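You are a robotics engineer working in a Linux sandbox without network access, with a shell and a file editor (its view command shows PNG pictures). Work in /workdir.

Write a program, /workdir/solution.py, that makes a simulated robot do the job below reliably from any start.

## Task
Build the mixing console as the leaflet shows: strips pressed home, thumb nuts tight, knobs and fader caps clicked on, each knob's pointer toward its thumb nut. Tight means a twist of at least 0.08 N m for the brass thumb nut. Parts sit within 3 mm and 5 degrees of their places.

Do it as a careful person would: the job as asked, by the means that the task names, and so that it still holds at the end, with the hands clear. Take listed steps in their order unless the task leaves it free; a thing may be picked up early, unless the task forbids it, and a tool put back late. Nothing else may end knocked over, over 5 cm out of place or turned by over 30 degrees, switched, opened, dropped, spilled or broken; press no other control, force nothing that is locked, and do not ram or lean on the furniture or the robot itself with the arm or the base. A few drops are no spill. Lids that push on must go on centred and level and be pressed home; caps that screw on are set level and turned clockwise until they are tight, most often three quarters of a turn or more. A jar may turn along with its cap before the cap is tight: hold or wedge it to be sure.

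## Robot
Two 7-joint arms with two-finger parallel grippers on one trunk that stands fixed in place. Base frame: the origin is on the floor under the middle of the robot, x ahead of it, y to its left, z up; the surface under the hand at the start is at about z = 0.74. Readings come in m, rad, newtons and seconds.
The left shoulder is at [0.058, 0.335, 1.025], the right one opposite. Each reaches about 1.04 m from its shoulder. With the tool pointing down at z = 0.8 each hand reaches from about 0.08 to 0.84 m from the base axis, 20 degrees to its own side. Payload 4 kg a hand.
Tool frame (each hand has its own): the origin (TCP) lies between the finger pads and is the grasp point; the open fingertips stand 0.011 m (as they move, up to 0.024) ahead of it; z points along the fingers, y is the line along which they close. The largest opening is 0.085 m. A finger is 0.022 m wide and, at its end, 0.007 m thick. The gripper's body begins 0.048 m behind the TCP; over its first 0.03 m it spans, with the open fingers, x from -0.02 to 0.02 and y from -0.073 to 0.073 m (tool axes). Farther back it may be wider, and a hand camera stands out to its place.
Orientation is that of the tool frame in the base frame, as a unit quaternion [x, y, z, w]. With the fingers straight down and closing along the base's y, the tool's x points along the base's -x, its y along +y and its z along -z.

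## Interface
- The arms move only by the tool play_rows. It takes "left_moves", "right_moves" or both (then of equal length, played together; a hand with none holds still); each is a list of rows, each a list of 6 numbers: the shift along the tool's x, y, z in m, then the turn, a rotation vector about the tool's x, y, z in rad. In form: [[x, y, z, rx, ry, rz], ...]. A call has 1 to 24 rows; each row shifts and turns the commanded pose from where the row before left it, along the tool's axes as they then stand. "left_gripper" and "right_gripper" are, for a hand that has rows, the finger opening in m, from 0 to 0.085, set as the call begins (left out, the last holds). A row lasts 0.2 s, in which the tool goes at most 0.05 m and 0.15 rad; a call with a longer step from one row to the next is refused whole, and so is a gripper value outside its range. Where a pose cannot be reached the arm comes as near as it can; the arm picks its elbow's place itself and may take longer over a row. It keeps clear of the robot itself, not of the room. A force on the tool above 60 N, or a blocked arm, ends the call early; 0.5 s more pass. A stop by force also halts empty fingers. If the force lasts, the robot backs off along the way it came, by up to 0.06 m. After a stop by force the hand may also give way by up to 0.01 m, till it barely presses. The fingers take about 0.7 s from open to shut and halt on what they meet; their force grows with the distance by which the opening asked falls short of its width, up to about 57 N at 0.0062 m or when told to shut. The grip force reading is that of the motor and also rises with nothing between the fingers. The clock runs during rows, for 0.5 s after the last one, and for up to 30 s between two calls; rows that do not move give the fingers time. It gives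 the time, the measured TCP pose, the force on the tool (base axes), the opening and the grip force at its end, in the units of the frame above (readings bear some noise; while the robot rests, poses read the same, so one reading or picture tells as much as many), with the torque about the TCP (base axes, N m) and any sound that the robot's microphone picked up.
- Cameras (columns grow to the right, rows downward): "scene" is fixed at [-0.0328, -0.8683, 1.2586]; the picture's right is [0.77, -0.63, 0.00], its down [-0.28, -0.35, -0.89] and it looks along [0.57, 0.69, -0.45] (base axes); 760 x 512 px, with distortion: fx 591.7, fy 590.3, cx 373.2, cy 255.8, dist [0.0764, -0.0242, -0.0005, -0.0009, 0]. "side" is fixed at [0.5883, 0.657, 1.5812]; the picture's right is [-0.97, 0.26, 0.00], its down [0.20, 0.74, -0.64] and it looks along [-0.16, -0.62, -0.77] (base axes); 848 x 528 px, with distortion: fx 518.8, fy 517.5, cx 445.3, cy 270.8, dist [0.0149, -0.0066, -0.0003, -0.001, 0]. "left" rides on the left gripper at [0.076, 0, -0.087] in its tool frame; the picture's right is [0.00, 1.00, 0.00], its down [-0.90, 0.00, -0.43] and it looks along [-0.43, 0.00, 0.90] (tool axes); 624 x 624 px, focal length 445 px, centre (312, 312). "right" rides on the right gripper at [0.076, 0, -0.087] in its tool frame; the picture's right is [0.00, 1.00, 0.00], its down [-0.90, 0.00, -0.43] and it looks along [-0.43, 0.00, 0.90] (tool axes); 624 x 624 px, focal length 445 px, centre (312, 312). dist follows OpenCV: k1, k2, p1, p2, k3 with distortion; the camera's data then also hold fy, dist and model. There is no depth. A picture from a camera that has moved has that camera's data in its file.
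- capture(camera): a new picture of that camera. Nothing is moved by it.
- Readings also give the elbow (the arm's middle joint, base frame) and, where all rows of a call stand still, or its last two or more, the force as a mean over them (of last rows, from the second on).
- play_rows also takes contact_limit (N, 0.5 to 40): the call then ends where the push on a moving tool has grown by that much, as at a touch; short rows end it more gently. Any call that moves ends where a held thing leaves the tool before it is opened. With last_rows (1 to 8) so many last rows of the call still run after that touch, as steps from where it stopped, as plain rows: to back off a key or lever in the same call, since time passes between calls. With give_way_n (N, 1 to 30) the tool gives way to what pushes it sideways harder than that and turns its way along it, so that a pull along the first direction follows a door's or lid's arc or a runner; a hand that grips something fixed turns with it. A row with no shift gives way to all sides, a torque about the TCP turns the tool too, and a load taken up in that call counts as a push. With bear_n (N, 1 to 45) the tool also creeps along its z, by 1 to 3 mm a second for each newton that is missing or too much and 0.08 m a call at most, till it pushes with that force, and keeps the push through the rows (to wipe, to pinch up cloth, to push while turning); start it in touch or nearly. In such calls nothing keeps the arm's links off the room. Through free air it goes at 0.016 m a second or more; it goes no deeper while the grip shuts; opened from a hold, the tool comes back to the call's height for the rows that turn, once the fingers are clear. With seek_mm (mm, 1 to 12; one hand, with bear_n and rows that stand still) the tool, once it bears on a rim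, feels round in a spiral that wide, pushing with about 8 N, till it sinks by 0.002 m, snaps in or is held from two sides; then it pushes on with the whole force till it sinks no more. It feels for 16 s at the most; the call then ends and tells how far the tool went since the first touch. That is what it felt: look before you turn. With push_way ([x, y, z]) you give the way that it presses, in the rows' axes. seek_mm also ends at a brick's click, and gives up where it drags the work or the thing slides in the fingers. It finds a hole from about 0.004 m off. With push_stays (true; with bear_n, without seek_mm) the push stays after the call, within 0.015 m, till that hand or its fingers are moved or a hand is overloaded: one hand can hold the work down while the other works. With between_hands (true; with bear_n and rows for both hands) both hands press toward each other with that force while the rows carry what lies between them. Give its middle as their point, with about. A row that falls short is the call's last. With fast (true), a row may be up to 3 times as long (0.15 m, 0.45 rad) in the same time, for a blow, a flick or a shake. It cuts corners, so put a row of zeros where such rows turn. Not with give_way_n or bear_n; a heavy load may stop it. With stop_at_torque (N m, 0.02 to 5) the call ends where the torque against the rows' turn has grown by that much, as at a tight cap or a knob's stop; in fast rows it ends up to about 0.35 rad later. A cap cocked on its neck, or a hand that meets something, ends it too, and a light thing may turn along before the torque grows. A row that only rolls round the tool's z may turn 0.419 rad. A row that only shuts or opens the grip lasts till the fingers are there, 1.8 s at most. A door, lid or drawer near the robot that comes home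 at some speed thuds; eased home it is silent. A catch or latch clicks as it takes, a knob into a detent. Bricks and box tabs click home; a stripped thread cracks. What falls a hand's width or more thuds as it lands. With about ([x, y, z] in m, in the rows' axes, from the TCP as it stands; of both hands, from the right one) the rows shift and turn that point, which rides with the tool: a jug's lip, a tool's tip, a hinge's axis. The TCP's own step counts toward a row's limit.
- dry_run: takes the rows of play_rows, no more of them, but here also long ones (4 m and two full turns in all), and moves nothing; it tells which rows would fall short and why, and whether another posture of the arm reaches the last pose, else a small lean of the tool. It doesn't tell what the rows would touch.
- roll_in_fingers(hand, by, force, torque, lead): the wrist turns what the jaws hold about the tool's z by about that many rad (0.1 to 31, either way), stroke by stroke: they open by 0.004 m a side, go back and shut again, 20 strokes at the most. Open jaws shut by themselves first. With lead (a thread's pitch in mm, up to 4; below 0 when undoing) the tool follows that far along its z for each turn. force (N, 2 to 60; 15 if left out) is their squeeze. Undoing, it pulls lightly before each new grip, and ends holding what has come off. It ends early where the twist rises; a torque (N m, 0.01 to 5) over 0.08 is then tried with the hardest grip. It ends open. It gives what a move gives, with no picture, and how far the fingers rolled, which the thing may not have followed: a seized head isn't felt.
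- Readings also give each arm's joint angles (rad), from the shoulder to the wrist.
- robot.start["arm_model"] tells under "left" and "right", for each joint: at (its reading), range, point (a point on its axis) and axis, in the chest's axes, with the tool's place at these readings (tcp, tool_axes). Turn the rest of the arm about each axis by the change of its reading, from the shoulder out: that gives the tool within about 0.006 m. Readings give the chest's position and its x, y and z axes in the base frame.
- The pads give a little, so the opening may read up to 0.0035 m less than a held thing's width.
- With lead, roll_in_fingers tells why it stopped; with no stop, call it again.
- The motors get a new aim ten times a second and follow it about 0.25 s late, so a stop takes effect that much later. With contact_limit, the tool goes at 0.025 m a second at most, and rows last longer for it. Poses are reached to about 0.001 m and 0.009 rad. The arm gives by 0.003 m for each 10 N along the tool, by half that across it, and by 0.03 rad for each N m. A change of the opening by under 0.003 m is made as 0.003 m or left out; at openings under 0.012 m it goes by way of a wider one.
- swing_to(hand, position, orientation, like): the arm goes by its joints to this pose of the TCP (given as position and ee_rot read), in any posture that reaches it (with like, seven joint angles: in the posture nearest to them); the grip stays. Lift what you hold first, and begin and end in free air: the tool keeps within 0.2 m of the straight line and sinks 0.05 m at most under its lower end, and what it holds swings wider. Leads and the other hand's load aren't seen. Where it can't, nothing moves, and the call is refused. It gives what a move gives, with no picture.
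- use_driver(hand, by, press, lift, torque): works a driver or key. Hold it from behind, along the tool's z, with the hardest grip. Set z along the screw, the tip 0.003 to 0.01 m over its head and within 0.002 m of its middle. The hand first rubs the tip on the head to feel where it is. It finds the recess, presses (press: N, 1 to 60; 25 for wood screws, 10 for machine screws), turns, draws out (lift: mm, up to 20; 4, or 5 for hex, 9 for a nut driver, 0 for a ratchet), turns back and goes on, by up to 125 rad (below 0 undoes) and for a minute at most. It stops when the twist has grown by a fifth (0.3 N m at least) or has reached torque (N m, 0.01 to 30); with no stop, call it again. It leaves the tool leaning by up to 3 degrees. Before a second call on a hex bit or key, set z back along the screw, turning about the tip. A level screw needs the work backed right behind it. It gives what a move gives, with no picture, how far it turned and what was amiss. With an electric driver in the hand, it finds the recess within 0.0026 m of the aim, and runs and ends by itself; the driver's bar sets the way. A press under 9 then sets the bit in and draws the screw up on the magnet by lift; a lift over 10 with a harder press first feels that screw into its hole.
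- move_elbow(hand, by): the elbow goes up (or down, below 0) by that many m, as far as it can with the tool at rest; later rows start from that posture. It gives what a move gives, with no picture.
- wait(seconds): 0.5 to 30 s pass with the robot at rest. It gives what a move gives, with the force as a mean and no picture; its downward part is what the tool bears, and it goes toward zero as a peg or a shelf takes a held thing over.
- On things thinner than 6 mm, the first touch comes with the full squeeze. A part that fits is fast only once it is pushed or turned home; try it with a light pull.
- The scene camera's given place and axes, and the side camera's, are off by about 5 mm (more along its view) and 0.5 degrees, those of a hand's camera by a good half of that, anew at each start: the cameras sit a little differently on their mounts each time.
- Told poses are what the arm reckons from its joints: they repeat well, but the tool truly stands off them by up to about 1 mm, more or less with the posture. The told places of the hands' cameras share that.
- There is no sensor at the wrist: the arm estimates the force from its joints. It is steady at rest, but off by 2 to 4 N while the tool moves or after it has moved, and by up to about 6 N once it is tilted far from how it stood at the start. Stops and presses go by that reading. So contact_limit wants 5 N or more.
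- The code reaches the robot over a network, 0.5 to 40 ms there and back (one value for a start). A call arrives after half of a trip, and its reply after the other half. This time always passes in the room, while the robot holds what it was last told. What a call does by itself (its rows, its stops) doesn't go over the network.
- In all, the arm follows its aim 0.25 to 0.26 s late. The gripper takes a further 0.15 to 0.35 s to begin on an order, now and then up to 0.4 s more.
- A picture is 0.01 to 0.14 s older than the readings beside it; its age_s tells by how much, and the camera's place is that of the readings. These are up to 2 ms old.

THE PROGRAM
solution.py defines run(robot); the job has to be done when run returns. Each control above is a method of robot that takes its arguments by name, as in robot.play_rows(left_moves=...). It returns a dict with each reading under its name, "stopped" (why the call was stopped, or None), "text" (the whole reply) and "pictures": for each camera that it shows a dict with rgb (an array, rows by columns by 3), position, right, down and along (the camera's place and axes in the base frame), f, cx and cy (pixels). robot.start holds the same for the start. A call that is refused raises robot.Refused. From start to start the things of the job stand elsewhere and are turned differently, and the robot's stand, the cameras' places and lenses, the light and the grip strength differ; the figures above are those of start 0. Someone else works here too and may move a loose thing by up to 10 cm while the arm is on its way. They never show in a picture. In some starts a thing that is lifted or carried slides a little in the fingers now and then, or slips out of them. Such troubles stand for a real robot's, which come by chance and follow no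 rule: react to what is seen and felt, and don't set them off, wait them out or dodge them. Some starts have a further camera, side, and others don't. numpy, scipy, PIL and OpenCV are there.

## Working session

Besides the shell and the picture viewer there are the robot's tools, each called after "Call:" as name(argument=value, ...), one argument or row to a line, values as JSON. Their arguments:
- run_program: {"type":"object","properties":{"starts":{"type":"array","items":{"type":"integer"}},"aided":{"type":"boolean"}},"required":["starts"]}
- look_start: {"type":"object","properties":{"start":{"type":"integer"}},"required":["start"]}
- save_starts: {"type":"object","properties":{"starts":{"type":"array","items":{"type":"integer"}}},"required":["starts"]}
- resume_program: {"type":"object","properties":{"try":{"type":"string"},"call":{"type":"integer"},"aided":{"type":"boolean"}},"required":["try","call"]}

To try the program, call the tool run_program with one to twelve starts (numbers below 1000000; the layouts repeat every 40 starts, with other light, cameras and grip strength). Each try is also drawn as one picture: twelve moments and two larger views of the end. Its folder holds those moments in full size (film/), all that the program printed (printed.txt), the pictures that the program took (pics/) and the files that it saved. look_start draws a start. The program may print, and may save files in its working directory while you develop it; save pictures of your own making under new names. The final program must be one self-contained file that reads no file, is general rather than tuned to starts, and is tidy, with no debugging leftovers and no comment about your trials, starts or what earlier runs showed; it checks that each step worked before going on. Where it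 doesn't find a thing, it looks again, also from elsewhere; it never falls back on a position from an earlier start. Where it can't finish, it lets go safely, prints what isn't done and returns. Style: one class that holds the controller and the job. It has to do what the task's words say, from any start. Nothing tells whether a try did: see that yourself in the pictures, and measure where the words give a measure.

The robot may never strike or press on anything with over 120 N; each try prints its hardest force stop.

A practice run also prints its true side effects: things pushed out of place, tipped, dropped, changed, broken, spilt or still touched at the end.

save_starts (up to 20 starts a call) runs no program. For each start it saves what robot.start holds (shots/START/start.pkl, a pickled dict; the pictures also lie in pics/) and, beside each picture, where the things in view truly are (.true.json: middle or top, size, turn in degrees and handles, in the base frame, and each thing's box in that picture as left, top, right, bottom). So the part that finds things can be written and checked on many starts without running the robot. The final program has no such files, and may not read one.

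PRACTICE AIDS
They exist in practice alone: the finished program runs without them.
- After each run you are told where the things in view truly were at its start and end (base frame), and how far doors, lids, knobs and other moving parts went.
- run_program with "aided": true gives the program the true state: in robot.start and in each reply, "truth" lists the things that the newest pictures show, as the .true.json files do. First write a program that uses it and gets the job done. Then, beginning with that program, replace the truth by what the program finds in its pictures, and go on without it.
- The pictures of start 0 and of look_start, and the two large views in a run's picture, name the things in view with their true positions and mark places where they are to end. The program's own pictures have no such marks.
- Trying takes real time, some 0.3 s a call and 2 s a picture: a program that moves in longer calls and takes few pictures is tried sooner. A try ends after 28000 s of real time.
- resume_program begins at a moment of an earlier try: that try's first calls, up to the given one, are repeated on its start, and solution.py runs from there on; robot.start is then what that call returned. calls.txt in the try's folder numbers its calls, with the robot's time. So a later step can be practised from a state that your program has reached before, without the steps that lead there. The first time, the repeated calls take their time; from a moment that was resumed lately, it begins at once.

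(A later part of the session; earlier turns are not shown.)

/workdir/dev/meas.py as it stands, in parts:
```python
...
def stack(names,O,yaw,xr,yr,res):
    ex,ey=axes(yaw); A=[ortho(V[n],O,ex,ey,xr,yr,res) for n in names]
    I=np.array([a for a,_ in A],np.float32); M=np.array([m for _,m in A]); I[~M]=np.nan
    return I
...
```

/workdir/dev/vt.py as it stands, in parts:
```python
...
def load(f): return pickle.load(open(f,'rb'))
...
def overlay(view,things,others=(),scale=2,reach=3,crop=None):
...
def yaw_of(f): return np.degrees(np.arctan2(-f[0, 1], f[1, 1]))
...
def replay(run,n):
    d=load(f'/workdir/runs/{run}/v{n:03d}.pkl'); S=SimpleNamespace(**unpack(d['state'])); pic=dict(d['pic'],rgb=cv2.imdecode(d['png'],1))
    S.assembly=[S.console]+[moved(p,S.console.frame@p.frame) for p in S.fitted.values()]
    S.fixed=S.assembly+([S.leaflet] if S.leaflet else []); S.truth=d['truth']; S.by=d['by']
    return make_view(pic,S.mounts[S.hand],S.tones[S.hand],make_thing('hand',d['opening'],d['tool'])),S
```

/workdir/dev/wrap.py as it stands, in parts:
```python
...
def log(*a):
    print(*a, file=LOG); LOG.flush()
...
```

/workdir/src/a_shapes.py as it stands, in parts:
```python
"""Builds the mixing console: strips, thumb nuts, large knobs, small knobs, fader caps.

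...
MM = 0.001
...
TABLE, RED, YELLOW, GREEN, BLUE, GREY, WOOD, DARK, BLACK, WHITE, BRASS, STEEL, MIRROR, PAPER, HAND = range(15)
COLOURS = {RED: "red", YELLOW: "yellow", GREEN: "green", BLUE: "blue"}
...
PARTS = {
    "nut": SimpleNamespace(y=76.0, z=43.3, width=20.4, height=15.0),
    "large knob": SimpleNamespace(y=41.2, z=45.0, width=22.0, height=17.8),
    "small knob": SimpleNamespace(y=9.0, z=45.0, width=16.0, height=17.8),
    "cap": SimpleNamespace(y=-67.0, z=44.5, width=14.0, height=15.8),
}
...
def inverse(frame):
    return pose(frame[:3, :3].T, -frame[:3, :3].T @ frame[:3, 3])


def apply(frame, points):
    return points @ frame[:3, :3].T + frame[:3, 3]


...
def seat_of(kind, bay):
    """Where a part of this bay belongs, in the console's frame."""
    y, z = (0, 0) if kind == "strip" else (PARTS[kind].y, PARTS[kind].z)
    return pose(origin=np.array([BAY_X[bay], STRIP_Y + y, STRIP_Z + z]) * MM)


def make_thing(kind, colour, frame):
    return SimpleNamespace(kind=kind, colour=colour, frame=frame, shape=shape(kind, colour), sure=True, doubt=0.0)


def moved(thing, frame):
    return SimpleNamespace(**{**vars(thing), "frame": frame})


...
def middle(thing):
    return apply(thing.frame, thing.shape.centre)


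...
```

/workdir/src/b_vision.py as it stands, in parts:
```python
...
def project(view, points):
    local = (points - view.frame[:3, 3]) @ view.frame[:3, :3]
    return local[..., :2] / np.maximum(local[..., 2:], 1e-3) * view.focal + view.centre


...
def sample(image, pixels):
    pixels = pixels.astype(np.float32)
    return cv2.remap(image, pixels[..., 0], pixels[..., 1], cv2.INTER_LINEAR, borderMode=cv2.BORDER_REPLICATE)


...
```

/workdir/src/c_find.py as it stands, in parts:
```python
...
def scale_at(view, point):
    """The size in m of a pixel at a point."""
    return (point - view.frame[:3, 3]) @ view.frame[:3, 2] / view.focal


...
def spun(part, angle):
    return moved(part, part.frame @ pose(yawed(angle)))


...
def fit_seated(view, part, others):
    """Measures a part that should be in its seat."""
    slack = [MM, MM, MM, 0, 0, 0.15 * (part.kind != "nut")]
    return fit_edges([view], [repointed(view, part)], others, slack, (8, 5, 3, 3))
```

```bash
cd /workdir && sed -n 360,700p src/e_job.py; cat dev/t24.py dev/vt.py dev/crop2.py
```

```text
        return seen

    # Handling

    def pick(self, part, plan):
        """Grips a part; False if it lies otherwise than planned, so that a new plan is needed."""
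        self.use(plan.hand)
        grasp, expected = plan.grasp, part.frame @ plan.grasp.frame
        self.travel(backed(expected, HOVER), grasp.opening)
        part = self.examine(part)
        if part is None:
            self.misgrips.append(expected)
        if part is None or not is_near(expected, part.frame @ grasp.frame, 0.012, 0.25):
            return False
        frame = part.frame @ grasp.frame
        if part.kind != "strip" and len(grasp.rests) > 1:
            frame = shifted(frame, OVERREACH * frame[:3, 2] * [1, 1, 0])
        self.glide([backed(frame, HOVER), backed(frame, 0.045)])
        self.settle(backed(frame, 0.022))
        if self.feel(frame) or is_near(self.tool(), frame, 2.5 * MM, 0.05):
            self.grip(0)
            if abs(self.opening() - grasp.width) < 1.8 * MM:
                self.loose = without(self.loose, part)
                shortfall = (inverse(self.tool()) @ frame)[:3, 3] * [1, 0, 1]
                self.held = moved(part, shifted(inverse(grasp.frame), shortfall))
                self.held.width, self.held.grasp = self.opening(), grasp
                return True
            self.grip(grasp.opening)
        self.misgrips.append(frame)
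        self.glide([backed(frame, HOVER)])
        part = self.examine(part)
        if part is not None:
            part.sure = False
        return False

    def drag(self, part):
        """Slides a hemmed-in part into the open, with the closed fingertips on it; False if there is no way."""
        plan = plan_drag(part, self.fixed() + without(self.loose, part), self.effort)
        if plan is None:
            return False
        self.use(plan.hand)
        self.travel(backed(plan.touch, HOVER), 0)
        self.settle(backed(plan.touch, 0.012))
        self.feel(backed(plan.touch, -0.003))
        start = self.tool()
        self.feel(shifted(start, plan.shift - MM * UP), 12.0)
        part.frame = shifted(part.frame, (self.tool() - start)[:3, 3] * [1, 1, 0])
        self.lose_track(middle(part))
        self.glide([backed(self.tool(), HOVER)])
        return True

    def let_go(self, play):
        """Opens the fingers a little and draws the hand back along them."""
        width, self.held = self.held.width, None
        self.grip(width + play)
        self.glide([backed(self.tool(), 0.045)])

    def leave(self, frame):
        """Lets go of the held part, which stays loose in this pose."""
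        self.loose.append(moved(self.held, frame))
        self.let_go(self.held.grasp.opening - self.held.grasp.width)

    def set_down(self, rest):
        """Puts the held part on the bench."""
        self.travel(shifted(rest, 0.026 * UP) @ inverse(self.held.frame))
        if self.held.kind == "strip":
            self.measure_held(self.look())
        self.glide([shifted(rest, 0.01 * UP) @ inverse(self.held.frame)])
        self.feel(shifted(rest, -0.004 * UP) @ inverse(self.held.frame), 5.0, 0.002)
        self.leave(rest)

    def put_aside(self):
        """Puts the held part on a free place of the bench, if there is one."""
        part, choice = moved(self.held, self.tool() @ self.held.frame), [(0, self.hand, self.held.grasp)]
        for underside in self.held.grasp.rests.values():
            plan = plan_rest(part, choice, choice, underside, self.bench, self.fixed() + self.loose)
            if plan is not None:
                return self.set_down(plan.rest)

    def put_down(self):
        """Lowers the held part where it is until it touches, and lets go."""
        self.feel(shifted(self.tool(), -clearance(moved(self.held, self.tool() @ self.held.frame)) * UP))
        self.leave(self.tool() @ self.held.frame)

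    def measure_held(self, view):
        """Measures how the part sits in the fingers; gives the share of its edges that agree."""
        tool = view.hand.frame
        fit = fit_in_hand(view, moved(self.held, tool @ self.held.frame), self.fixed() + self.loose)
        self.held = moved(self.held, inverse(tool) @ fit.frame)
        return fit.share

    def seat_in(self, view, kind, bay, others):
        """The pose of a seat; that of a knob or cap is taken from its own strip, as a view shows it."""
        seat = self.console.frame @ seat_of(kind, bay)
        if kind in ("strip", "nut"):
            return seat
        assembly = self.assembly()
        strip = next(thing for thing in assembly if (thing.kind, thing.colour) == ("strip", bay))
        fit = fit_edges([view], [strip], without(assembly, strip) + others, [0.3 * MM, 0.3 * MM, 0, 0, 0, 0.002], (3,))
        return fit.frame @ inverse(strip.frame) @ seat

    def aim(self, bay):
        """From one picture of both: the tool pose that puts the held part into its seat."""
        view = self.look()
        if not self.locate_console(view):
            raise RuntimeError("the console has moved")
        if self.measure_held(view) < 0.4:
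            raise RuntimeError(f"the {self.held.kind} sits askew in the fingers")
        part = moved(self.held, view.hand.frame @ self.held.frame)
        seat = self.seat_in(view, part.kind, bay, [part])
        if part.kind == "nut":
            seat = pose(yawed(np.arctan2(part.frame[1, 0], part.frame[0, 0])), seat[:3, 3])
        return seat @ inverse(self.held.frame)

    def height_over(self, frame):
        return self.tool()[2, 3] - frame[2, 3]

    def insert(self, bay):
        """Lowers the held part into its bay or onto its stud, shaft or lever, and pushes on what snaps in."""
        kind, entry = self.held.kind, ENTRY[self.held.kind]
        goal = self.console.frame @ seat_of(kind, bay) @ inverse(self.held.frame)
        self.travel(aloft(self.hand, goal, self.load(), self.floor()))
        self.feel(shifted(goal, (entry + 0.006) * UP), stride=0.006)
        entered, misses, self.snaps = min(entry - 2.4 * MM, 0.009), 0, 0
        for _ in range(20):
            goal = self.aim(bay)
            error = np.linalg.norm((goal - self.tool())[:2, 3]) + 0.06 * np.linalg.norm((goal - self.tool())[:2, 0])
            reach, angle = 0.5 * MM * np.sqrt(max(misses - 1, 0)), 2.4 * misses
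            goal = shifted(goal, reach * np.array([np.cos(angle), np.sin(angle), 0]))
            self.settle(shifted(goal, (entry + 0.003) * UP))
            if error > 0.003 + reach:
                continue
            self.feel(shifted(goal, -0.001 * UP), 8.0)
            if entered < self.height_over(goal) < entry - 0.9 * MM:
                self.feel(shifted(self.tool(), -self.height_over(goal) * UP), 12.0)
            if self.height_over(goal) < entered:
                if kind == "nut":
                    return
                self.press(FULL_PUSH if kind == "strip" else GRIPPED_PUSH)
                if self.snaps > 0 or self.height_over(goal) < 3.5 * MM:
                    return
            early = self.height_over(goal) - entry
            self.glide([shifted(self.tool(), (0.004 + max(-early, 0)) * UP)])
            misses += 1
            if early > 2 * MM:
                self.held, misses = moved(self.held, shifted(self.held.frame, early * UP)), 0
        raise RuntimeError(f"the {kind} does not go on")

    def press(self, limit):
        """Pushes straight down, harder step by step, until something snaps home; then eases off."""
        rest, start, aim = self.force(), self.tool()[:3, 3], np.zeros(3)
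        while self.snaps < 1 and self.force()[2] - rest[2] < limit and -aim[2] < 0.012 + 1.3 * limit * PUSH_GIVE:
            step = np.r_[(self.force() - rest)[:2] * 0.3 * MM, -3 * MM]
            aim += step
            if not self.nudge(step):
                return
        load = self.force()[2] - rest[2]
        if load > 3:
            self.nudge((self.tool()[:3, 3] - start - aim) * (1 - 3 / load))

    def press_top(self, part):
        """Pushes a part into its seat with the closed fingertips."""
        top = apply(part.frame, np.array([0, TAB_Y * MM * (part.kind == "strip"), part.shape.corners[-1, 2]]))
        frame = pose(yawed(tool_numbers(self.tool())[5]) @ DOWN, top + tip_reach(0) * UP)
        self.grip(0)
        self.settle(shifted(frame, 0.01 * UP))
        self.feel(shifted(frame, -0.002 * UP))
        self.press(FULL_PUSH)
        self.glide([backed(self.tool(), 0.03)], 0.03)

    def press_strips(self):
        """Presses the fitted strips once more, as a push from the side may have popped one out."""
        for strip in self.assembly()[1:]:
            if strip.kind == "strip":
                _, hand, grasp = fitting_options("strip", strip.frame, [])[0]
                self.use(hand)
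                self.travel(backed(strip.frame @ grasp.frame, 0.045), 0)
                self.snaps = 0
                self.press_top(strip)
        self.popped = False

    def screw(self):
        """Turns the held nut down its stud and lets go; True if it is tight."""
        self.held = None
        for _ in range(4):
            self.call("roll_in_fingers", hand=self.hand, by=31.0, force=20.0, torque=NUT_TORQUE, lead=1.0)
            tight = "rose to the torque" in self.state["text"]
            if tight or "hold nothing" in self.state["text"]:
                break
        self.grip(PARTS["nut"].width * MM + 0.008)
        self.glide([backed(self.tool(), 0.045)])
        return tight

    def drive_home(self, bay):
        """Lets go of the held part, which sits on its seat, once it is screwed or pressed home, and checks it."""
        part = moved(self.held, self.console.frame @ seat_of(self.held.kind, bay))
        if part.kind == "nut":
            home = self.screw()
        else:
            self.let_go(0.008)
            if self.snaps < 1:
                self.press_top(part)
            home = self.snaps > 0
        if not home:
            part.sure = False
            self.loose.append(part)
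            raise RuntimeError(f"the {part.kind} did not go home")
        self.check_seat(part, bay)

    def check_seat(self, part, bay):
        """Looks whether a part sits in its seat, and turns a knob until its pointer is right."""
        for _ in range(4):
            view = self.look()
            self.locate_console(view)
            seat = self.seat_in(view, part.kind, bay, [part])
            fit = fit_seated(view, moved(part, seat), self.assembly() + self.loose)
            error = inverse(seat) @ fit.frame
            if fit.share < 0.35 or np.linalg.norm(error[:3, 3]) > 3.5 * MM:
                self.lose_track(seat[:3, 3])
                raise RuntimeError(f"the {part.kind} is not in its seat")
            turn = np.arctan2(error[1, 0], error[0, 0])
            if "knob" not in part.kind or abs(turn) < POINTER_SLACK:
                self.fitted[part.kind, bay] = moved(part, seat_of(part.kind, bay))
                return
            self.twist(seat @ part.grasp.frame, part.grasp.width, np.clip(-turn, -0.35, 0.35))
        raise RuntimeError("its pointer is not toward the thumb nut")

    def twist(self, frame, width, angle):
        """Grips a fitted knob at a tool pose and turns it."""
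        self.settle(backed(frame, 0.022))
        self.feel(frame)
        self.grip(0)
        self.glide([pose(yawed(angle) @ self.tool()[:3, :3], self.tool()[:3, 3])])
        self.grip(width + 0.008)
        self.glide([backed(self.tool(), 0.045)])

    def bring(self, kind, bay):
        """Fetches a part, by way of other places on the bench if need be, and fits it."""
        for _ in range(10):
            self.search([(kind, bay)])
            seat, parts = self.console.frame @ seat_of(kind, bay), self.candidates(kind, bay)
            plans = ((part, plan_part(part, seat, self.fixed(), self.loose, self.bench, self.effort)) for part in parts)
            part, plan = next(((part, plan) for part, plan in plans if plan), (None, None))
            if plan is None:
                for part in parts:
                    part.sure = False
                if not any(self.drag(part) for part in parts):
                    raise RuntimeError("the hands cannot get at it" if parts else "it is not in sight")
            elif not self.pick(part, plan):
                continue
            elif self.feel(shifted(self.tool(), 0.02 * UP), 15.0, 0.01):
                if plan.rest is None:
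                    self.insert(bay)
                    return self.drive_home(bay)
                self.set_down(plan.rest)
            elif np.linalg.norm((part.frame - seat)[:2, 3]) < 3 * MM and is_upright(part):
                self.snaps = 1  # It lies in its seat and holds against a pull.
                return self.drive_home(bay)
            else:
                self.misgrips.append(self.tool())
                self.leave(part.frame)
        raise RuntimeError("it could not be picked up")

    def back_off(self):
        """After a failure: gets the hand free and makes sure of the console."""
        self.glide([shifted(self.tool(), (0.005 if self.held else 0.05) * UP)])
        if self.lead is None or self.held or np.linalg.norm(self.lead - middle(self.console)) < 0.2:
            self.recover_console()

    def draw_console_near(self):
        """Slides the console a little by a wall between its bays, if the arms would not reach all its seats."""
        home = self.console.frame
        for _ in range(3):
            if worst_stretch(self.console.frame) < FULL_STRETCH - 4 * MM:
                return
            goal = plan_console(self.console, home, self.loose)
            walls = [pose(yawed(flip) @ DOWN, (x * MM, y * MM, 0.062))
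                     for x, y, flip in product((-69, -27, 15), (-40, -5, 30), (np.pi / 2, -np.pi / 2))]
            _, hand, wall = min(((max(working_strain(hand, frame @ wall) for frame in (self.console.frame, goal))
                                  + 30 * np.linalg.norm(wall[:2, 3]), hand, wall) for hand in HANDS for wall in walls),
                                key=lambda option: option[0])
            self.use(hand)
            self.travel(backed(self.console.frame @ wall, HOVER), 0.022)
            if self.locate_console(self.look()):
                self.settle(backed(self.console.frame @ wall, 0.02))
                if self.feel(self.console.frame @ wall):
                    self.grip(0)
                    self.glide([goal @ wall], stride=0.004)
                    self.console = moved(self.console, goal)
                    self.grip(0.022)
                self.glide([backed(self.tool(), 0.05)])
            self.recover_console()

    def attempt(self, action, *seat):
        """Runs an action; if it fails in any way, says why and gives False."""
        try:
            action(*seat)
            return True
        except Exception as trouble:
            print(f"{name_of(*seat)}: {trouble}" if seat else trouble)
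            return False

    def fill(self, kind, bay):
        """Tries a few times to fill one seat, and ends with an empty hand."""
        for _ in range(5):
            if not self.attempt(self.bring, kind, bay):
                self.attempt(self.back_off)
            for release in (self.put_aside, self.put_down):
                if self.held:
                    self.attempt(release)
            if self.popped and not self.held:
                self.attempt(self.press_strips)
            if (kind, bay) in self.fitted:
                return

    def build(self):
        """Does the leaflet's steps in their order and says what is left undone."""
        if self.attempt(self.survey) or self.attempt(self.park) and self.attempt(self.survey):
            self.attempt(self.draw_console_near)
            for kind in STEPS:
                for bay in COLOURS:
                    self.fill(kind, bay)
                if any((kind, bay) not in self.fitted for bay in COLOURS):
                    break
        self.attempt(self.park)
        undone = [name_of(*seat) for seat in SEATS if seat not in self.fitted]
        print("Not done: " + ", ".join(undone) if undone else "The console is built.")


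def run(robot):
    ConsoleBuilder(robot).build()
exec(open('/workdir/dev/vt.py').read())
import re,collections
stat=collections.defaultdict(lambda:[0,0,0]); P=[]
for run in sys.argv[1:]:
    T=open(run+'/log.txt').read()
    for b in T.split('\n pick ')[1:]:
        m=re.match(r'(.*?) \[\S+ \S+ (\S+)\|\S+ t(\S+)\] (\w+) tool \[.*?t(\S+)\]',b)
        kind,z,t,h,tt=m.groups(); post='lie' if float(t)>45 else 'inv' if 750<float(z)<762 and kind!='strip' else 'up' if float(z)<745 or kind=='strip' else 'deck'
        k=('strip' if kind=='strip' else 'part',post,int(round(float(tt)/15)*15)); stat[k][0]+=1
        head=b.split('== bring')[0].split('INSPECT')[0]
        if 'REPLAN' in head: stat[k][1 if head.split('REPLAN')[0].count('PIC')>1 else 2]+=1
    for b in T.split('== bring ')[1:]:
        name=b.split(' call')[0]
        if 'knob' not in name: continue
        for n,fits in re.findall(r'PIC v(\d+) check_seat\n((?:      fit.*\n)+)',b):
            d=load(f'{run}/v{int(n):03d}.pkl')
            if not d['truth']: continue
            size,_,col=name.split(); tr={t['name']:t for t in d['truth']}
            k=tr.get(f'{size} {col} knob'); c=tr.get('console frame')
            if k and c:
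                e=(k['yaw']-c['yaw']+180)%360-180; me=np.degrees(float(fits.strip().split('\n')[-1].split(']')[0].split()[-1])/1000)
                P.append((me,e,size=='large',col,run,n))
for k in sorted(stat): print(k,'picks %d misgrips %d replans %d'%tuple(stat[k]))
A=np.array([p[:3] for p in P],float)
for big in (1,0):
    a=A[A[:,2]==big]; print(big,len(a),'meas sd %.2f true sd %.2f diff mean %.2f sd %.2f max %.1f'%(a[:,0].std(),a[:,1].std(),(a[:,1]-a[:,0]).mean(),(a[:,1]-a[:,0]).std(),np.abs(a[:,1]-a[:,0]).max()))
for p in P:
    if abs(p[0])>2.2 or abs(p[1])>2.5: print('%.1f'%p[0],*p[1:])
import sys,pickle,glob,json,time
exec(''.join(open(f'/workdir/src/{n}.py').read() for n in ('a_shapes','b_vision','c_find','d_plan')))
np.set_printoptions(suppress=True,linewidth=200,precision=3)
def load(f): return pickle.load(open(f,'rb'))
def view_of(pic,tone,mount=np.eye(4),hand=None):
    if 'tcp' in pic:
        p,R=pic['tcp']; h=hand or ('left' if np.allclose(pic['reading']['left_position'],p) else 'right'); w=pic['reading'][h+'_width']
    else: p,R,w=pic['_tcp']
    return make_view(pic,mount,tone,make_thing('hand',round(max(w,0),3),pose(R,p)))
def overlay(view,things,others=(),scale=2,reach=3,crop=None):
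    im=cv2.resize(view.rgb.astype(np.uint8)[:,:,::-1],None,fx=scale,fy=scale,interpolation=cv2.INTER_CUBIC)
    for t in things:
        e=find_edges(view,[t],[o for o in list(things)+list(others) if o is not t],reach)
        for p,f,g in zip(project(view,e.points),e.found,e.good):
            q=tuple(int(v) for v in np.round(((p+0.5)*scale-0.5)*16)); 
            ok=g and np.linalg.norm(p-f)<1.2
            cv2.circle(im,q,14,(0,255,0) if ok else (255,0,255),-1,cv2.LINE_AA,4)
    return im
def survey_pics(s):
    st=load(f'/workdir/shots/{s}/start.pkl'); out={}
    for h in HANDS:
        p=dict(st['pictures'][h]); p['_tcp']=(np.array(st[h+'_position']),Rotation.from_quat(st[h+'_ee_rot']).as_matrix(),0.085)
        out[h]=[p]+[load(f'/workdir/runs/008_start{s}/s{k}{h[0]}.pkl') for k in range(3)]
    return out
def truth(s):
    return json.load(open(f'/workdir/shots/{s}/pics/000_scene.true.json'))['things']
PAL=np.array([[200,180,130],[255,0,0],[255,255,0],[0,200,0],[0,0,255],[170,170,200],[120,50,20],[40,40,40]],np.uint8)
def unpack(t):
    if isinstance(t, dict) and "_thing" in t: return SimpleNamespace(**{k: unpack(v) for k, v in t.items() if k != "_thing"}, **({"shape": shape(t["kind"], t["colour"])} if "kind" in t else {}))
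    if isinstance(t, list): return [unpack(x) for x in t]
    if isinstance(t, dict): return {k: unpack(v) for k, v in t.items()}
    return t
def yaw_of(f): return np.degrees(np.arctan2(-f[0, 1], f[1, 1]))
def brief(f): return "[%.1f %.1f %.1f|%.1f t%.1f]" % (*(f[:3, 3] * 1000), yaw_of(f), np.degrees(np.arccos(min(1, abs(f[2, 2])))))
def replay(run,n):
    d=load(f'/workdir/runs/{run}/v{n:03d}.pkl'); S=SimpleNamespace(**unpack(d['state'])); pic=dict(d['pic'],rgb=cv2.imdecode(d['png'],1))
    S.assembly=[S.console]+[moved(p,S.console.frame@p.frame) for p in S.fitted.values()]
    S.fixed=S.assembly+([S.leaflet] if S.leaflet else []); S.truth=d['truth']; S.by=d['by']
    return make_view(pic,S.mounts[S.hand],S.tones[S.hand],make_thing('hand',d['opening'],d['tool'])),S
exec(open('/workdir/dev/vt.py').read())
# crop2.py out half run:n run:n ... crops round the tool's line of sight
out,half=sys.argv[1],int(sys.argv[2]); ims=[]
for a in sys.argv[3:]:
    run,n=a.split(':'); v,S=replay(run,int(n))
    h=v.hand.frame; p=h[:3,3]+h[:3,2]*(0.75-h[2,3])/h[2,2]
    c=np.clip(project(v,p).astype(int),half,624-half)
    im=cv2.resize(v.rgb.astype(np.uint8)[c[1]-half:c[1]+half,c[0]-half:c[0]+half,::-1],(300,300),interpolation=cv2.INTER_CUBIC)
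    cv2.putText(im,a[4:],(5,20),0,0.6,(255,0,255),2); ims.append(im)
while len(ims)%4: ims.append(ims[0]*0)
cv2.imwrite(out,np.vstack([np.hstack(ims[i:i+4]) for i in range(0,len(ims),4)]))
```

```bash
cd /workdir && python3 dev/t24.py runs/023_start* runs/024_start* runs/025_start* runs/028_start* 2>&1 | tail -40; cat dev/wrap.py
```

```text
('part', 'deck', 15) picks 1 misgrips 0 replans 0
('part', 'inv', 30) picks 11 misgrips 0 replans 0
('part', 'inv', 45) picks 10 misgrips 2 replans 0
('part', 'inv', 60) picks 1 misgrips 1 replans 0
('part', 'lie', 0) picks 3 misgrips 0 replans 0
('part', 'lie', 15) picks 2 misgrips 0 replans 0
('part', 'lie', 30) picks 8 misgrips 0 replans 0
('part', 'lie', 45) picks 20 misgrips 3 replans 0
('part', 'up', 0) picks 482 misgrips 5 replans 21
('part', 'up', 15) picks 72 misgrips 1 replans 11
('part', 'up', 30) picks 3 misgrips 0 replans 0
('part', 'up', 45) picks 2 misgrips 0 replans 1
('strip', 'lie', 0) picks 8 misgrips 0 replans 0
('strip', 'lie', 15) picks 2 misgrips 0 replans 0
('strip', 'lie', 30) picks 25 misgrips 0 replans 0
('strip', 'lie', 45) picks 18 misgrips 0 replans 1
('strip', 'up', 0) picks 118 misgrips 2 replans 1
1 109 meas sd 0.70 true sd 0.90 diff mean -0.03 sd 0.63 max 1.7
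0 83 meas sd 0.87 true sd 1.14 diff mean 0.04 sd 0.77 max 2.2
2.5 2.0 False red runs/023_start18 056
1.6 3.0 False yellow runs/023_start24 068
3.6 4.0 True yellow runs/025_start29 058
1.6 3.0 False yellow runs/025_start29 071
-2.3 -3.0 True blue runs/025_start32 060
2.9 2.0 False green runs/028_start237 101
1.0 3.0 False yellow runs/028_start802 085


import pickle, time, traceback, sys
np.set_printoptions(suppress=True, linewidth=220, precision=1)
LOG = open("log.txt", "w")
def log(*a):
    print(*a, file=LOG); LOG.flush()
def yaw_of(f): return np.degrees(np.arctan2(-f[0, 1], f[1, 1]))
def brief(f): return "[%.1f %.1f %.1f|%.1f t%.1f]" % (*(f[:3, 3] * 1000), yaw_of(f), np.degrees(np.arccos(min(1, abs(f[2, 2])))))
def pack(t):
    if isinstance(t, SimpleNamespace): return {k: pack(v) for k, v in vars(t).items() if k != "shape"} | {"_thing": 1}
    if isinstance(t, list): return [pack(x) for x in t]
    if isinstance(t, dict): return {k: pack(v) for k, v in t.items()}
    return t
def unpack(t):
    if isinstance(t, dict) and "_thing" in t: return SimpleNamespace(**{k: unpack(v) for k, v in t.items() if k != "_thing"}, **({"shape": shape(t["kind"], t["colour"])} if "kind" in t else {}))
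    if isinstance(t, list): return [unpack(x) for x in t]
    if isinstance(t, dict): return {k: unpack(v) for k, v in t.items()}
    return t
_fit_edges = fit_edges
def fit_edges(views, group, others, slack, *a, **k):
    r = _fit_edges(views, group, others, slack, *a, **k)
    log("      fit", group[0].kind, r.shift * 1000, r.count, "%.2f" % r.share)
    return r
class Dev(ConsoleBuilder):
    calls = 0; pics = 0; t0 = time.time()
    def snapshot(self): return pack({k: v for k, v in vars(self).items() if k not in ("robot", "state") and not callable(v)})
    def call(self, control, **a):
        r = super().call(control, **a); self.calls += 1; h = self.hand
        extra = [l[:110] for l in r["text"].split("\n") if l and not l.startswith(("left", "right", "chest", "time_s", "truth"))]
        log("   c%d t%.0f %s n%d %s" % (self.calls, r["time_s"], h[0], len(a.get(h + "_moves", [])), "L" if "contact_limit" in a else ""), brief(self.tool()), "w%.1f" % (r[h + "_width"] * 1000), self.force(), "q%.1f,%.1f,%.1f r%.2f/%.2f" % (*r[h + "_joint angles"][:3], self.roll(h), posture(h, self.tool()).roll), extra or "")
        return r
    def picture(self):
        o = self.robot.capture(camera=self.hand); p = o["pictures"][self.hand]; self.calls += 1; self.pics += 1
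        hand = make_thing("hand", self.opening(), self.tool())
        pickle.dump(dict(pic={k: v for k, v in p.items() if k != "rgb"}, png=cv2.imencode(".png", p["rgb"])[1], tool=self.tool(), opening=self.opening(), state=self.snapshot(), truth=o.get("truth"), by=sys._getframe(2).f_code.co_name), open("v%03d.pkl" % self.pics, "wb"))
        log("   c%d PIC v%03d" % (self.calls, self.pics), sys._getframe(2).f_code.co_name)
        return p, hand
    def bring(self, kind, bay):
        log("== bring", kind, COLOURS[bay], "call", self.calls, "real %.0f" % (time.time() - self.t0))
        pickle.dump(self.snapshot(), open("s%04d.pkl" % self.calls, "wb"))
        try: return super().bring(kind, bay)
        except Exception as e:
            log("!! ", repr(e)); raise
    def pick(self, part, plan):
        log(" pick", part.kind, brief(part.frame), plan.hand, "tool", brief(part.frame @ plan.grasp.frame), "rest", None if plan.rest is None else brief(plan.rest))
        r = super().pick(part, plan)
        if not r: log(" REPLAN")
        return r
    def aim(self, bay):
        g = super().aim(bay)
        log("  aim", None if g is None else (brief(g), "held", brief(self.held.frame)))
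        return g
    def inspect(self, part):
        log(" INSPECT", part.kind, part.colour, brief(part.frame), part.sure, "%.2f" % part.doubt)
        n = list(self.loose); super().inspect(part)
        log(" inspected", [(p.kind, p.colour, brief(p.frame)) for p in self.loose if not any(p is q for q in n)])
    def take_in(self, views):
        n = list(self.loose); t = time.process_time(); super().take_in(views)
        d = lambda a, b: [(p.kind, p.colour, brief(p.frame), bool(p.sure), round(p.doubt, 2)) for p in a if not any(p is q for q in b)]
        if d(n, self.loose) or d(self.loose, n): log("  take_in %.1fs" % (time.process_time() - t), "-", d(n, self.loose), "+", d(self.loose, n))
    def examine(self, part):
        r = super().examine(part); log("  examine", r and brief(r.frame)); return r
    def attempt(self, action, *arguments):
        def logged(*a):
            try: return action(*a)
            except Exception as e:
                log("!! attempt", action.__name__, repr(e))
                if not isinstance(e, RuntimeError): log(traceback.format_exc())
                raise
        return super().attempt(logged, *arguments)
    def twist(self, frame, width, angle):
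        log(" TWIST %.1f" % np.degrees(angle)); print("twist %.1f" % np.degrees(angle)); return super().twist(frame, width, angle)
    def drag(self, part):
        log(" DRAG", part.kind, brief(part.frame)); r = super().drag(part); log(" dragged", r, brief(part.frame)); print("drag", r); return r
    def straighten(self):
        log(" STRAIGHTEN"); return super().straighten()
    def press_top(self, part):
        log(" PRESS_TOP"); return super().press_top(part)
    def survey(self):
        super().survey()
        log("survey", brief(self.console.frame), self.leaflet and brief(self.leaflet.frame), len(self.loose), {h: (m[:3, 3] * 1000, rotation_vector(m[:3, :3]) * 1000) for h, m in self.mounts.items()})
        pickle.dump(self.snapshot(), open("map.pkl", "wb"))
        print("survey", len(self.loose), "t", self.state["time_s"], "real %.0f" % (time.time() - self.t0))
def run(robot):
    d = Dev(robot)
    try:
        MAIN(d)
    except Exception:
        log(traceback.format_exc()); print(traceback.format_exc()[-700:])
    print("t", d.state["time_s"], "real %.0f" % (time.time() - d.t0), "calls", d.calls)
```

```bash
cd /workdir && cat > dev/t25.py <<'EOF'
exec(open('/workdir/dev/vt.py').read())
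import re
# collect the last check_seat views of knobs with truth
rows=[]
for run in sorted(glob.glob('/workdir/runs/02[3458]_start*')):
    T=open(run+'/log.txt').read()
    for b in T.split('== bring ')[1:]:
        name=b.split(' call')[0]
        if 'knob' not in name: continue
        for n in re.findall(r'PIC v(\d+) check_seat',b):
            d=load(f'{run}/v{int(n):03d}.pkl')
            size,_,col=name.split(); tr={t['name']:t for t in d['truth'] or []}
            k=tr.get(f'{size} {col} knob'); c=tr.get('console frame')
            rows.append((run.split('/')[-1],int(n),size,col,None if not(k and c) else (k['yaw']-c['yaw']+180)%360-180, k and k['yaw']))
pickle.dump(rows,open('/workdir/dev/knobs.pkl','wb')); print(len(rows), sum(r[4] is not None for r in rows)); print(rows[:5]); print(d['truth'][:3])
EOF
python3 dev/t25.py
cat > dev/t26.py <<'EOF'
exec(open('/workdir/dev/vt.py').read())
C={v:k for k,v in COLOURS.items()}
ims=[]
for a in sys.argv[2:]:
    run,n,size,col=a.split(':'); v,S=replay(run,int(n)); kind=size+' knob'
    seat=S.console.frame@seat_of(kind,C[col]); part=make_thing(kind,C[col],seat)
    fit=fit_seated(v,part,S.assembly+S.loose); part=moved(part,fit.frame)
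    c=project(v,apply(part.frame,np.array([0,0,0.014]))).astype(int); h=40
    print(a,fit.shift*1000,fit.doubt*1000,fit.count,scale_at(v,middle(part))*1000)
    im=cv2.resize(v.rgb.astype(np.uint8)[:,:,::-1],None,fx=4,fy=4,interpolation=cv2.INTER_CUBIC)
    ov=overlay(v,[part],S.assembly,4)
    ims.append(np.vstack([x[4*(c[1]-h):4*(c[1]+h),4*(c[0]-h):4*(c[0]+h)] for x in (im,ov)]))
cv2.imwrite(sys.argv[1],np.hstack(ims))
EOF
python3 dev/t26.py /tmp/a.png 028_start802:85:small:yellow 023_start24:68:small:yellow 025_start29:71:small:yellow 028_start237:101:small:green 025_start29:58:large:yellow
```

```text
218 192
[('023_start15', 63, 'large', 'red', 1.0, 174.0), ('023_start15', 67, 'large', 'yellow', 1.0, 174.0), ('023_start15', 70, 'large', 'green', 1.0, 174.0), ('023_start15', 73, 'large', 'blue', 0.0, 173.0), ('023_start15', 77, 'small', 'red', -1.0, 172.0)]
[{'name': 'console frame', 'centre': [0.51, -0.04, 0.772], 'size': [0.252, 0.209, 0.064], 'yaw': -98.0, 'tilt': 0, 'foot_top_z': [0.74, 0.804]}, {'name': 'red channel strip', 'centre': [0.53, 0.049, 0.783], 'size': [0.041, 0.18, 0.065], 'yaw': -98.0, 'tilt': 0, 'foot_top_z': [0.75, 0.815]}, {'name': 'yellow channel strip', 'centre': [0.524, 0.007, 0.783], 'size': [0.041, 0.18, 0.065], 'yaw': -98.0, 'tilt': 0, 'foot_top_z': [0.75, 0.815]}]
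028_start802:85:small:yellow [-0.477 -0.511  0.327  0.    -0.    12.346] [ 0.339  0.15   0.669  0.     0.    45.865] 108 0.3798805000152813
023_start24:68:small:yellow [-0.715 -0.36  -0.265  0.    -0.    29.288] [ 0.341  0.135  0.66   0.     0.    36.046] 110 0.3803699160292174
025_start29:71:small:yellow [ 0.105  0.226  0.293 -0.    -0.    26.518] [ 0.343  0.139  0.64   0.     0.    38.407] 111 0.3725308768163666
028_start237:101:small:green [-0.018  0.349  0.12  -0.    -0.    51.356] [ 0.158  0.341  0.675  0.     0.    33.786] 114 0.374642519718133
025_start29:58:large:yellow [ 0.124 -0.131 -0.254 -0.    -0.    60.67 ] [ 0.287  0.118  0.561  0.     0.    23.092] 123 0.3641852662868535
```

View /tmp/a.png

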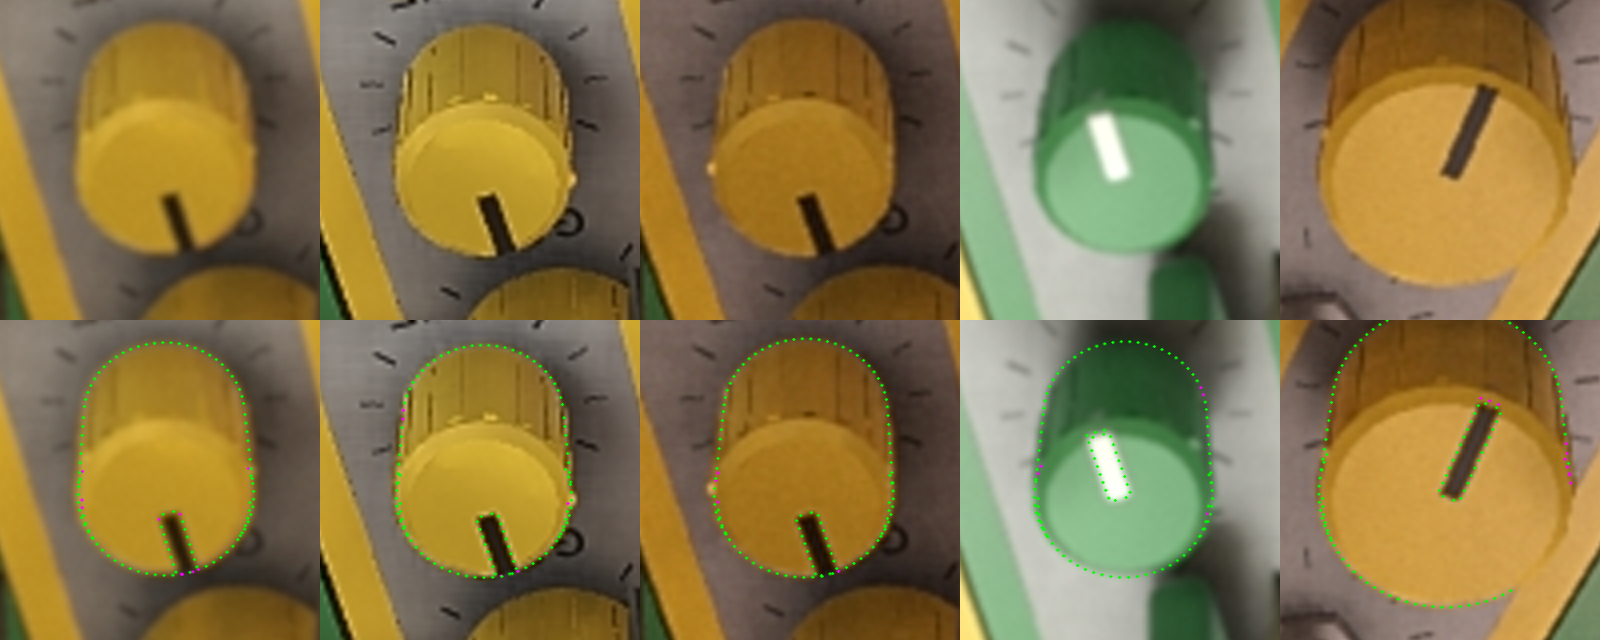

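```bash
cd /workdir && cat > dev/t27.py <<'EOF'
exec(open('/workdir/dev/vt.py').read())
import os
C={v:k for k,v in COLOURS.items()}
if not os.path.exists('/workdir/dev/knobviews.pkl'):
    out=[]
    for run,n,size,col,e,y in load('/workdir/dev/knobs.pkl'):
        if e is None: continue
        v,S=replay(run,n); kind=size+' knob'
        seat=S.console.frame@seat_of(kind,C[col]); part=make_thing(kind,C[col],seat)
        fit=fit_seated(v,part,S.assembly+S.loose)
        out.append((run,n,kind,C[col],e,y,seat,fit.frame,v.rgb.astype(np.uint8),v.frame,v.focal,v.centre))
    pickle.dump(out,open('/workdir/dev/knobviews.pkl','wb'))
D=load('/workdir/dev/knobviews.pkl')
def course(view,knob,a,b,thr):
    form=PARTS[knob.kind]
    x,y=np.meshgrid(np.linspace(-2.6,2.6,53),np.linspace(a,form.width/2-b,12))
    grid=np.stack([x,y,np.full_like(x,form.height+0.3)],-1)*MM
    shades=sample(view.rgb@np.array([0.11,0.59,0.3],np.float32)[::-1],project(view,apply(knob.frame,grid)))
    shades=shades*(-1 if knob.colour==YELLOW else 1)
    lo=np.maximum(shades[:,:3].mean(1),shades[:,-3:].mean(1))[:,None]
    w=np.clip((shades-lo)/(shades.max(1,keepdims=True)-lo+1e-6)-thr,0,1)
    mid=(w*x).sum(1)/w.sum(1)
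    return -np.arctan(np.polyfit(y[:,0],mid,1)[0])
for a,b,thr in [(0,0,0),(1.8,1.6,0.2),(1.5,1.3,0.2),(2.2,2,0.2),(1.8,1.6,0.4),(1.8,1.6,0.05),(1.8,2.2,0.2)]:
    R=[]
    for run,n,kind,col,e,y,seat,frame,rgb,vf,f,c in D:
        v=SimpleNamespace(rgb=rgb.astype(np.float32),frame=vf,focal=f,centre=c); k=make_thing(kind,col,frame)
        if a: k=spun(k,course(v,k,a,b,thr))
        er=inverse(seat)@k.frame; m=np.degrees(np.arctan2(er[1,0],er[0,0]))
        R.append((kind=='large knob',col==YELLOW,m,e,m-e,(yaw_of(k.frame)-y+45)%90-45))
    R=np.array(R,float); s=''
    for big in (1,0):
        for yel in (0,1):
            r=R[(R[:,0]==big)&(R[:,1]==yel)]; s+=' | b%d y%d n%d sd %.2f max %.1f abs sd %.2f max %.1f'%(big,yel,len(r),r[:,4].std(),np.abs(r[:,4]).max(),r[:,5].std(),np.abs(r[:,5]).max())
    print(a,b,thr,s)
EOF
python3 dev/t27.py
```

```text
0 0 0  | b1 y0 n81 sd 0.59 max 1.7 abs sd 0.52 max 1.8 | b1 y1 n28 sd 0.67 max 1.4 abs sd 0.53 max 1.4 | b0 y0 n56 sd 0.68 max 1.6 abs sd 0.62 max 1.6 | b0 y1 n27 sd 0.94 max 2.3 abs sd 0.88 max 2.0
1.8 1.6 0.2  | b1 y0 n81 sd 0.42 max 0.9 abs sd 0.37 max 0.8 | b1 y1 n28 sd 0.48 max 1.3 abs sd 0.36 max 0.9 | b0 y0 n56 sd 0.63 max 1.6 abs sd 0.56 max 1.4 | b0 y1 n27 sd 0.42 max 0.9 abs sd 0.31 max 0.6
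1.5 1.3 0.2  | b1 y0 n81 sd 0.44 max 1.0 abs sd 0.37 max 0.8 | b1 y1 n28 sd 0.47 max 1.3 abs sd 0.35 max 0.9 | b0 y0 n56 sd 0.58 max 1.5 abs sd 0.51 max 1.3 | b0 y1 n27 sd 0.47 max 1.1 abs sd 0.33 max 0.6
2.2 2 0.2  | b1 y0 n81 sd 0.45 max 1.0 abs sd 0.39 max 0.9 | b1 y1 n28 sd 0.48 max 1.3 abs sd 0.36 max 0.9 | b0 y0 n56 sd 0.67 max 1.8 abs sd 0.63 max 1.7 | b0 y1 n27 sd 0.46 max 1.1 abs sd 0.40 max 0.7
1.8 1.6 0.4  | b1 y0 n81 sd 0.45 max 1.4 abs sd 0.41 max 1.3 | b1 y1 n28 sd 0.49 max 1.3 abs sd 0.36 max 0.9 | b0 y0 n56 sd 0.69 max 2.0 abs sd 0.62 max 1.8 | b0 y1 n27 sd 0.41 max 0.9 abs sd 0.30 max 0.6
1.8 1.6 0.05  | b1 y0 n81 sd 0.42 max 0.9 abs sd 0.35 max 0.8 | b1 y1 n28 sd 0.47 max 1.3 abs sd 0.35 max 0.9 | b0 y0 n56 sd 0.61 max 1.5 abs sd 0.55 max 1.3 | b0 y1 n27 sd 0.44 max 1.0 abs sd 0.34 max 0.7
1.8 2.2 0.2  | b1 y0 n81 sd 0.44 max 1.0 abs sd 0.39 max 0.9 | b1 y1 n28 sd 0.49 max 1.2 abs sd 0.36 max 0.9 | b0 y0 n56 sd 0.63 max 1.7 abs sd 0.58 max 1.5 | b0 y1 n27 sd 0.46 max 1.1 abs sd 0.39 max 0.6
```

```bash
cd /workdir && python3 - <<'EOF'
s=open('dev/t27.py').read()
s=s.replace("[(0,0,0),(1.8,1.6,0.2),(1.5,1.3,0.2),(2.2,2,0.2),(1.8,1.6,0.4),(1.8,1.6,0.05),(1.8,2.2,0.2)]","[(1.5,1.3,0.1),(1.3,1.1,0.1),(1.3,1.3,0.1),(1.5,1.0,0.1),(1.1,1.3,0.1),(1.5,1.3,0.0)]")
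s+='''
ims=[]
for run,n,kind,col,e,y,seat,frame,rgb,vf,f,c in D:
    v=SimpleNamespace(rgb=rgb.astype(np.float32),frame=vf,focal=f,centre=c); k=make_thing(kind,col,frame)
    k2=spun(k,course(v,k,1.5,1.3,0.1)); d=(yaw_of(k2.frame)-y+45)%90-45
    if abs(d)>0.9:
        print(run,n,kind,col,d,(yaw_of(k.frame)-y+45)%90-45)
        x,yy=np.meshgrid(np.linspace(-5,5,200),np.linspace(10,-2,240))
        ims.append(sample(v.rgb,project(v,apply(k.frame,np.stack([x,yy,x*0+18.1],-1)*MM)))[:,:,::-1])
cv2.imwrite('/tmp/a.png',np.hstack(ims))
'''
open('dev/t28.py','w').write(s)
EOF
python3 dev/t28.py
```

```text
1.5 1.3 0.1  | b1 y0 n81 sd 0.44 max 1.0 abs sd 0.36 max 0.8 | b1 y1 n28 sd 0.47 max 1.3 abs sd 0.35 max 0.9 | b0 y0 n56 sd 0.58 max 1.4 abs sd 0.51 max 1.2 | b0 y1 n27 sd 0.48 max 1.2 abs sd 0.35 max 0.7
1.3 1.1 0.1  | b1 y0 n81 sd 0.43 max 0.9 abs sd 0.35 max 0.8 | b1 y1 n28 sd 0.46 max 1.3 abs sd 0.33 max 0.9 | b0 y0 n56 sd 0.57 max 1.2 abs sd 0.50 max 1.3 | b0 y1 n27 sd 0.50 max 1.2 abs sd 0.38 max 0.8
1.3 1.3 0.1  | b1 y0 n81 sd 0.45 max 1.0 abs sd 0.37 max 0.8 | b1 y1 n28 sd 0.47 max 1.3 abs sd 0.34 max 0.9 | b0 y0 n56 sd 0.57 max 1.3 abs sd 0.50 max 1.2 | b0 y1 n27 sd 0.47 max 1.0 abs sd 0.35 max 0.7
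1.5 1.0 0.1  | b1 y0 n81 sd 0.41 max 0.9 abs sd 0.34 max 0.8 | b1 y1 n28 sd 1.32 max 6.7 abs sd 1.29 max 6.8 | b0 y0 n56 sd 0.59 max 1.4 abs sd 0.51 max 1.2 | b0 y1 n27 sd 0.54 max 1.4 abs sd 0.41 max 0.9
1.1 1.3 0.1  | b1 y0 n81 sd 0.45 max 1.0 abs sd 0.38 max 0.9 | b1 y1 n28 sd 0.48 max 1.3 abs sd 0.34 max 0.9 | b0 y0 n56 sd 0.57 max 1.3 abs sd 0.50 max 1.1 | b0 y1 n27 sd 0.48 max 1.1 abs sd 0.36 max 0.7
1.5 1.3 0.0  | b1 y0 n81 sd 0.44 max 0.9 abs sd 0.36 max 0.8 | b1 y1 n28 sd 0.46 max 1.3 abs sd 0.33 max 0.9 | b0 y0 n56 sd 0.60 max 1.5 abs sd 0.54 max 1.3 | b0 y1 n27 sd 0.53 max 1.2 abs sd 0.40 max 0.8
023_start15 77 small knob 1 1.2203740505338772 1.2336720792217761
023_start18 56 small knob 1 1.1830511047245835 0.43415916574245017
023_start21 66 small knob 3 0.9277920597375839 0.43244558231384644
025_start33 54 large knob 2 0.9068376626263941 0.6498989826889101
025_start33 69 small knob 3 0.9921441572085712 0.8672531886266555
025_start38 94 small knob 1 -0.9466413245275902 -0.420647683112378
028_start237 84 small knob 1 1.0255148073830114 -0.4482389085282321
028_start237 106 small knob 4 0.9850793558534434 1.227331272773739[ WARN:0@2.849] global loadsave.cpp:1063 imwrite_ Unsupported depth image for selected encoder is fallbacked to CV_8U.
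```

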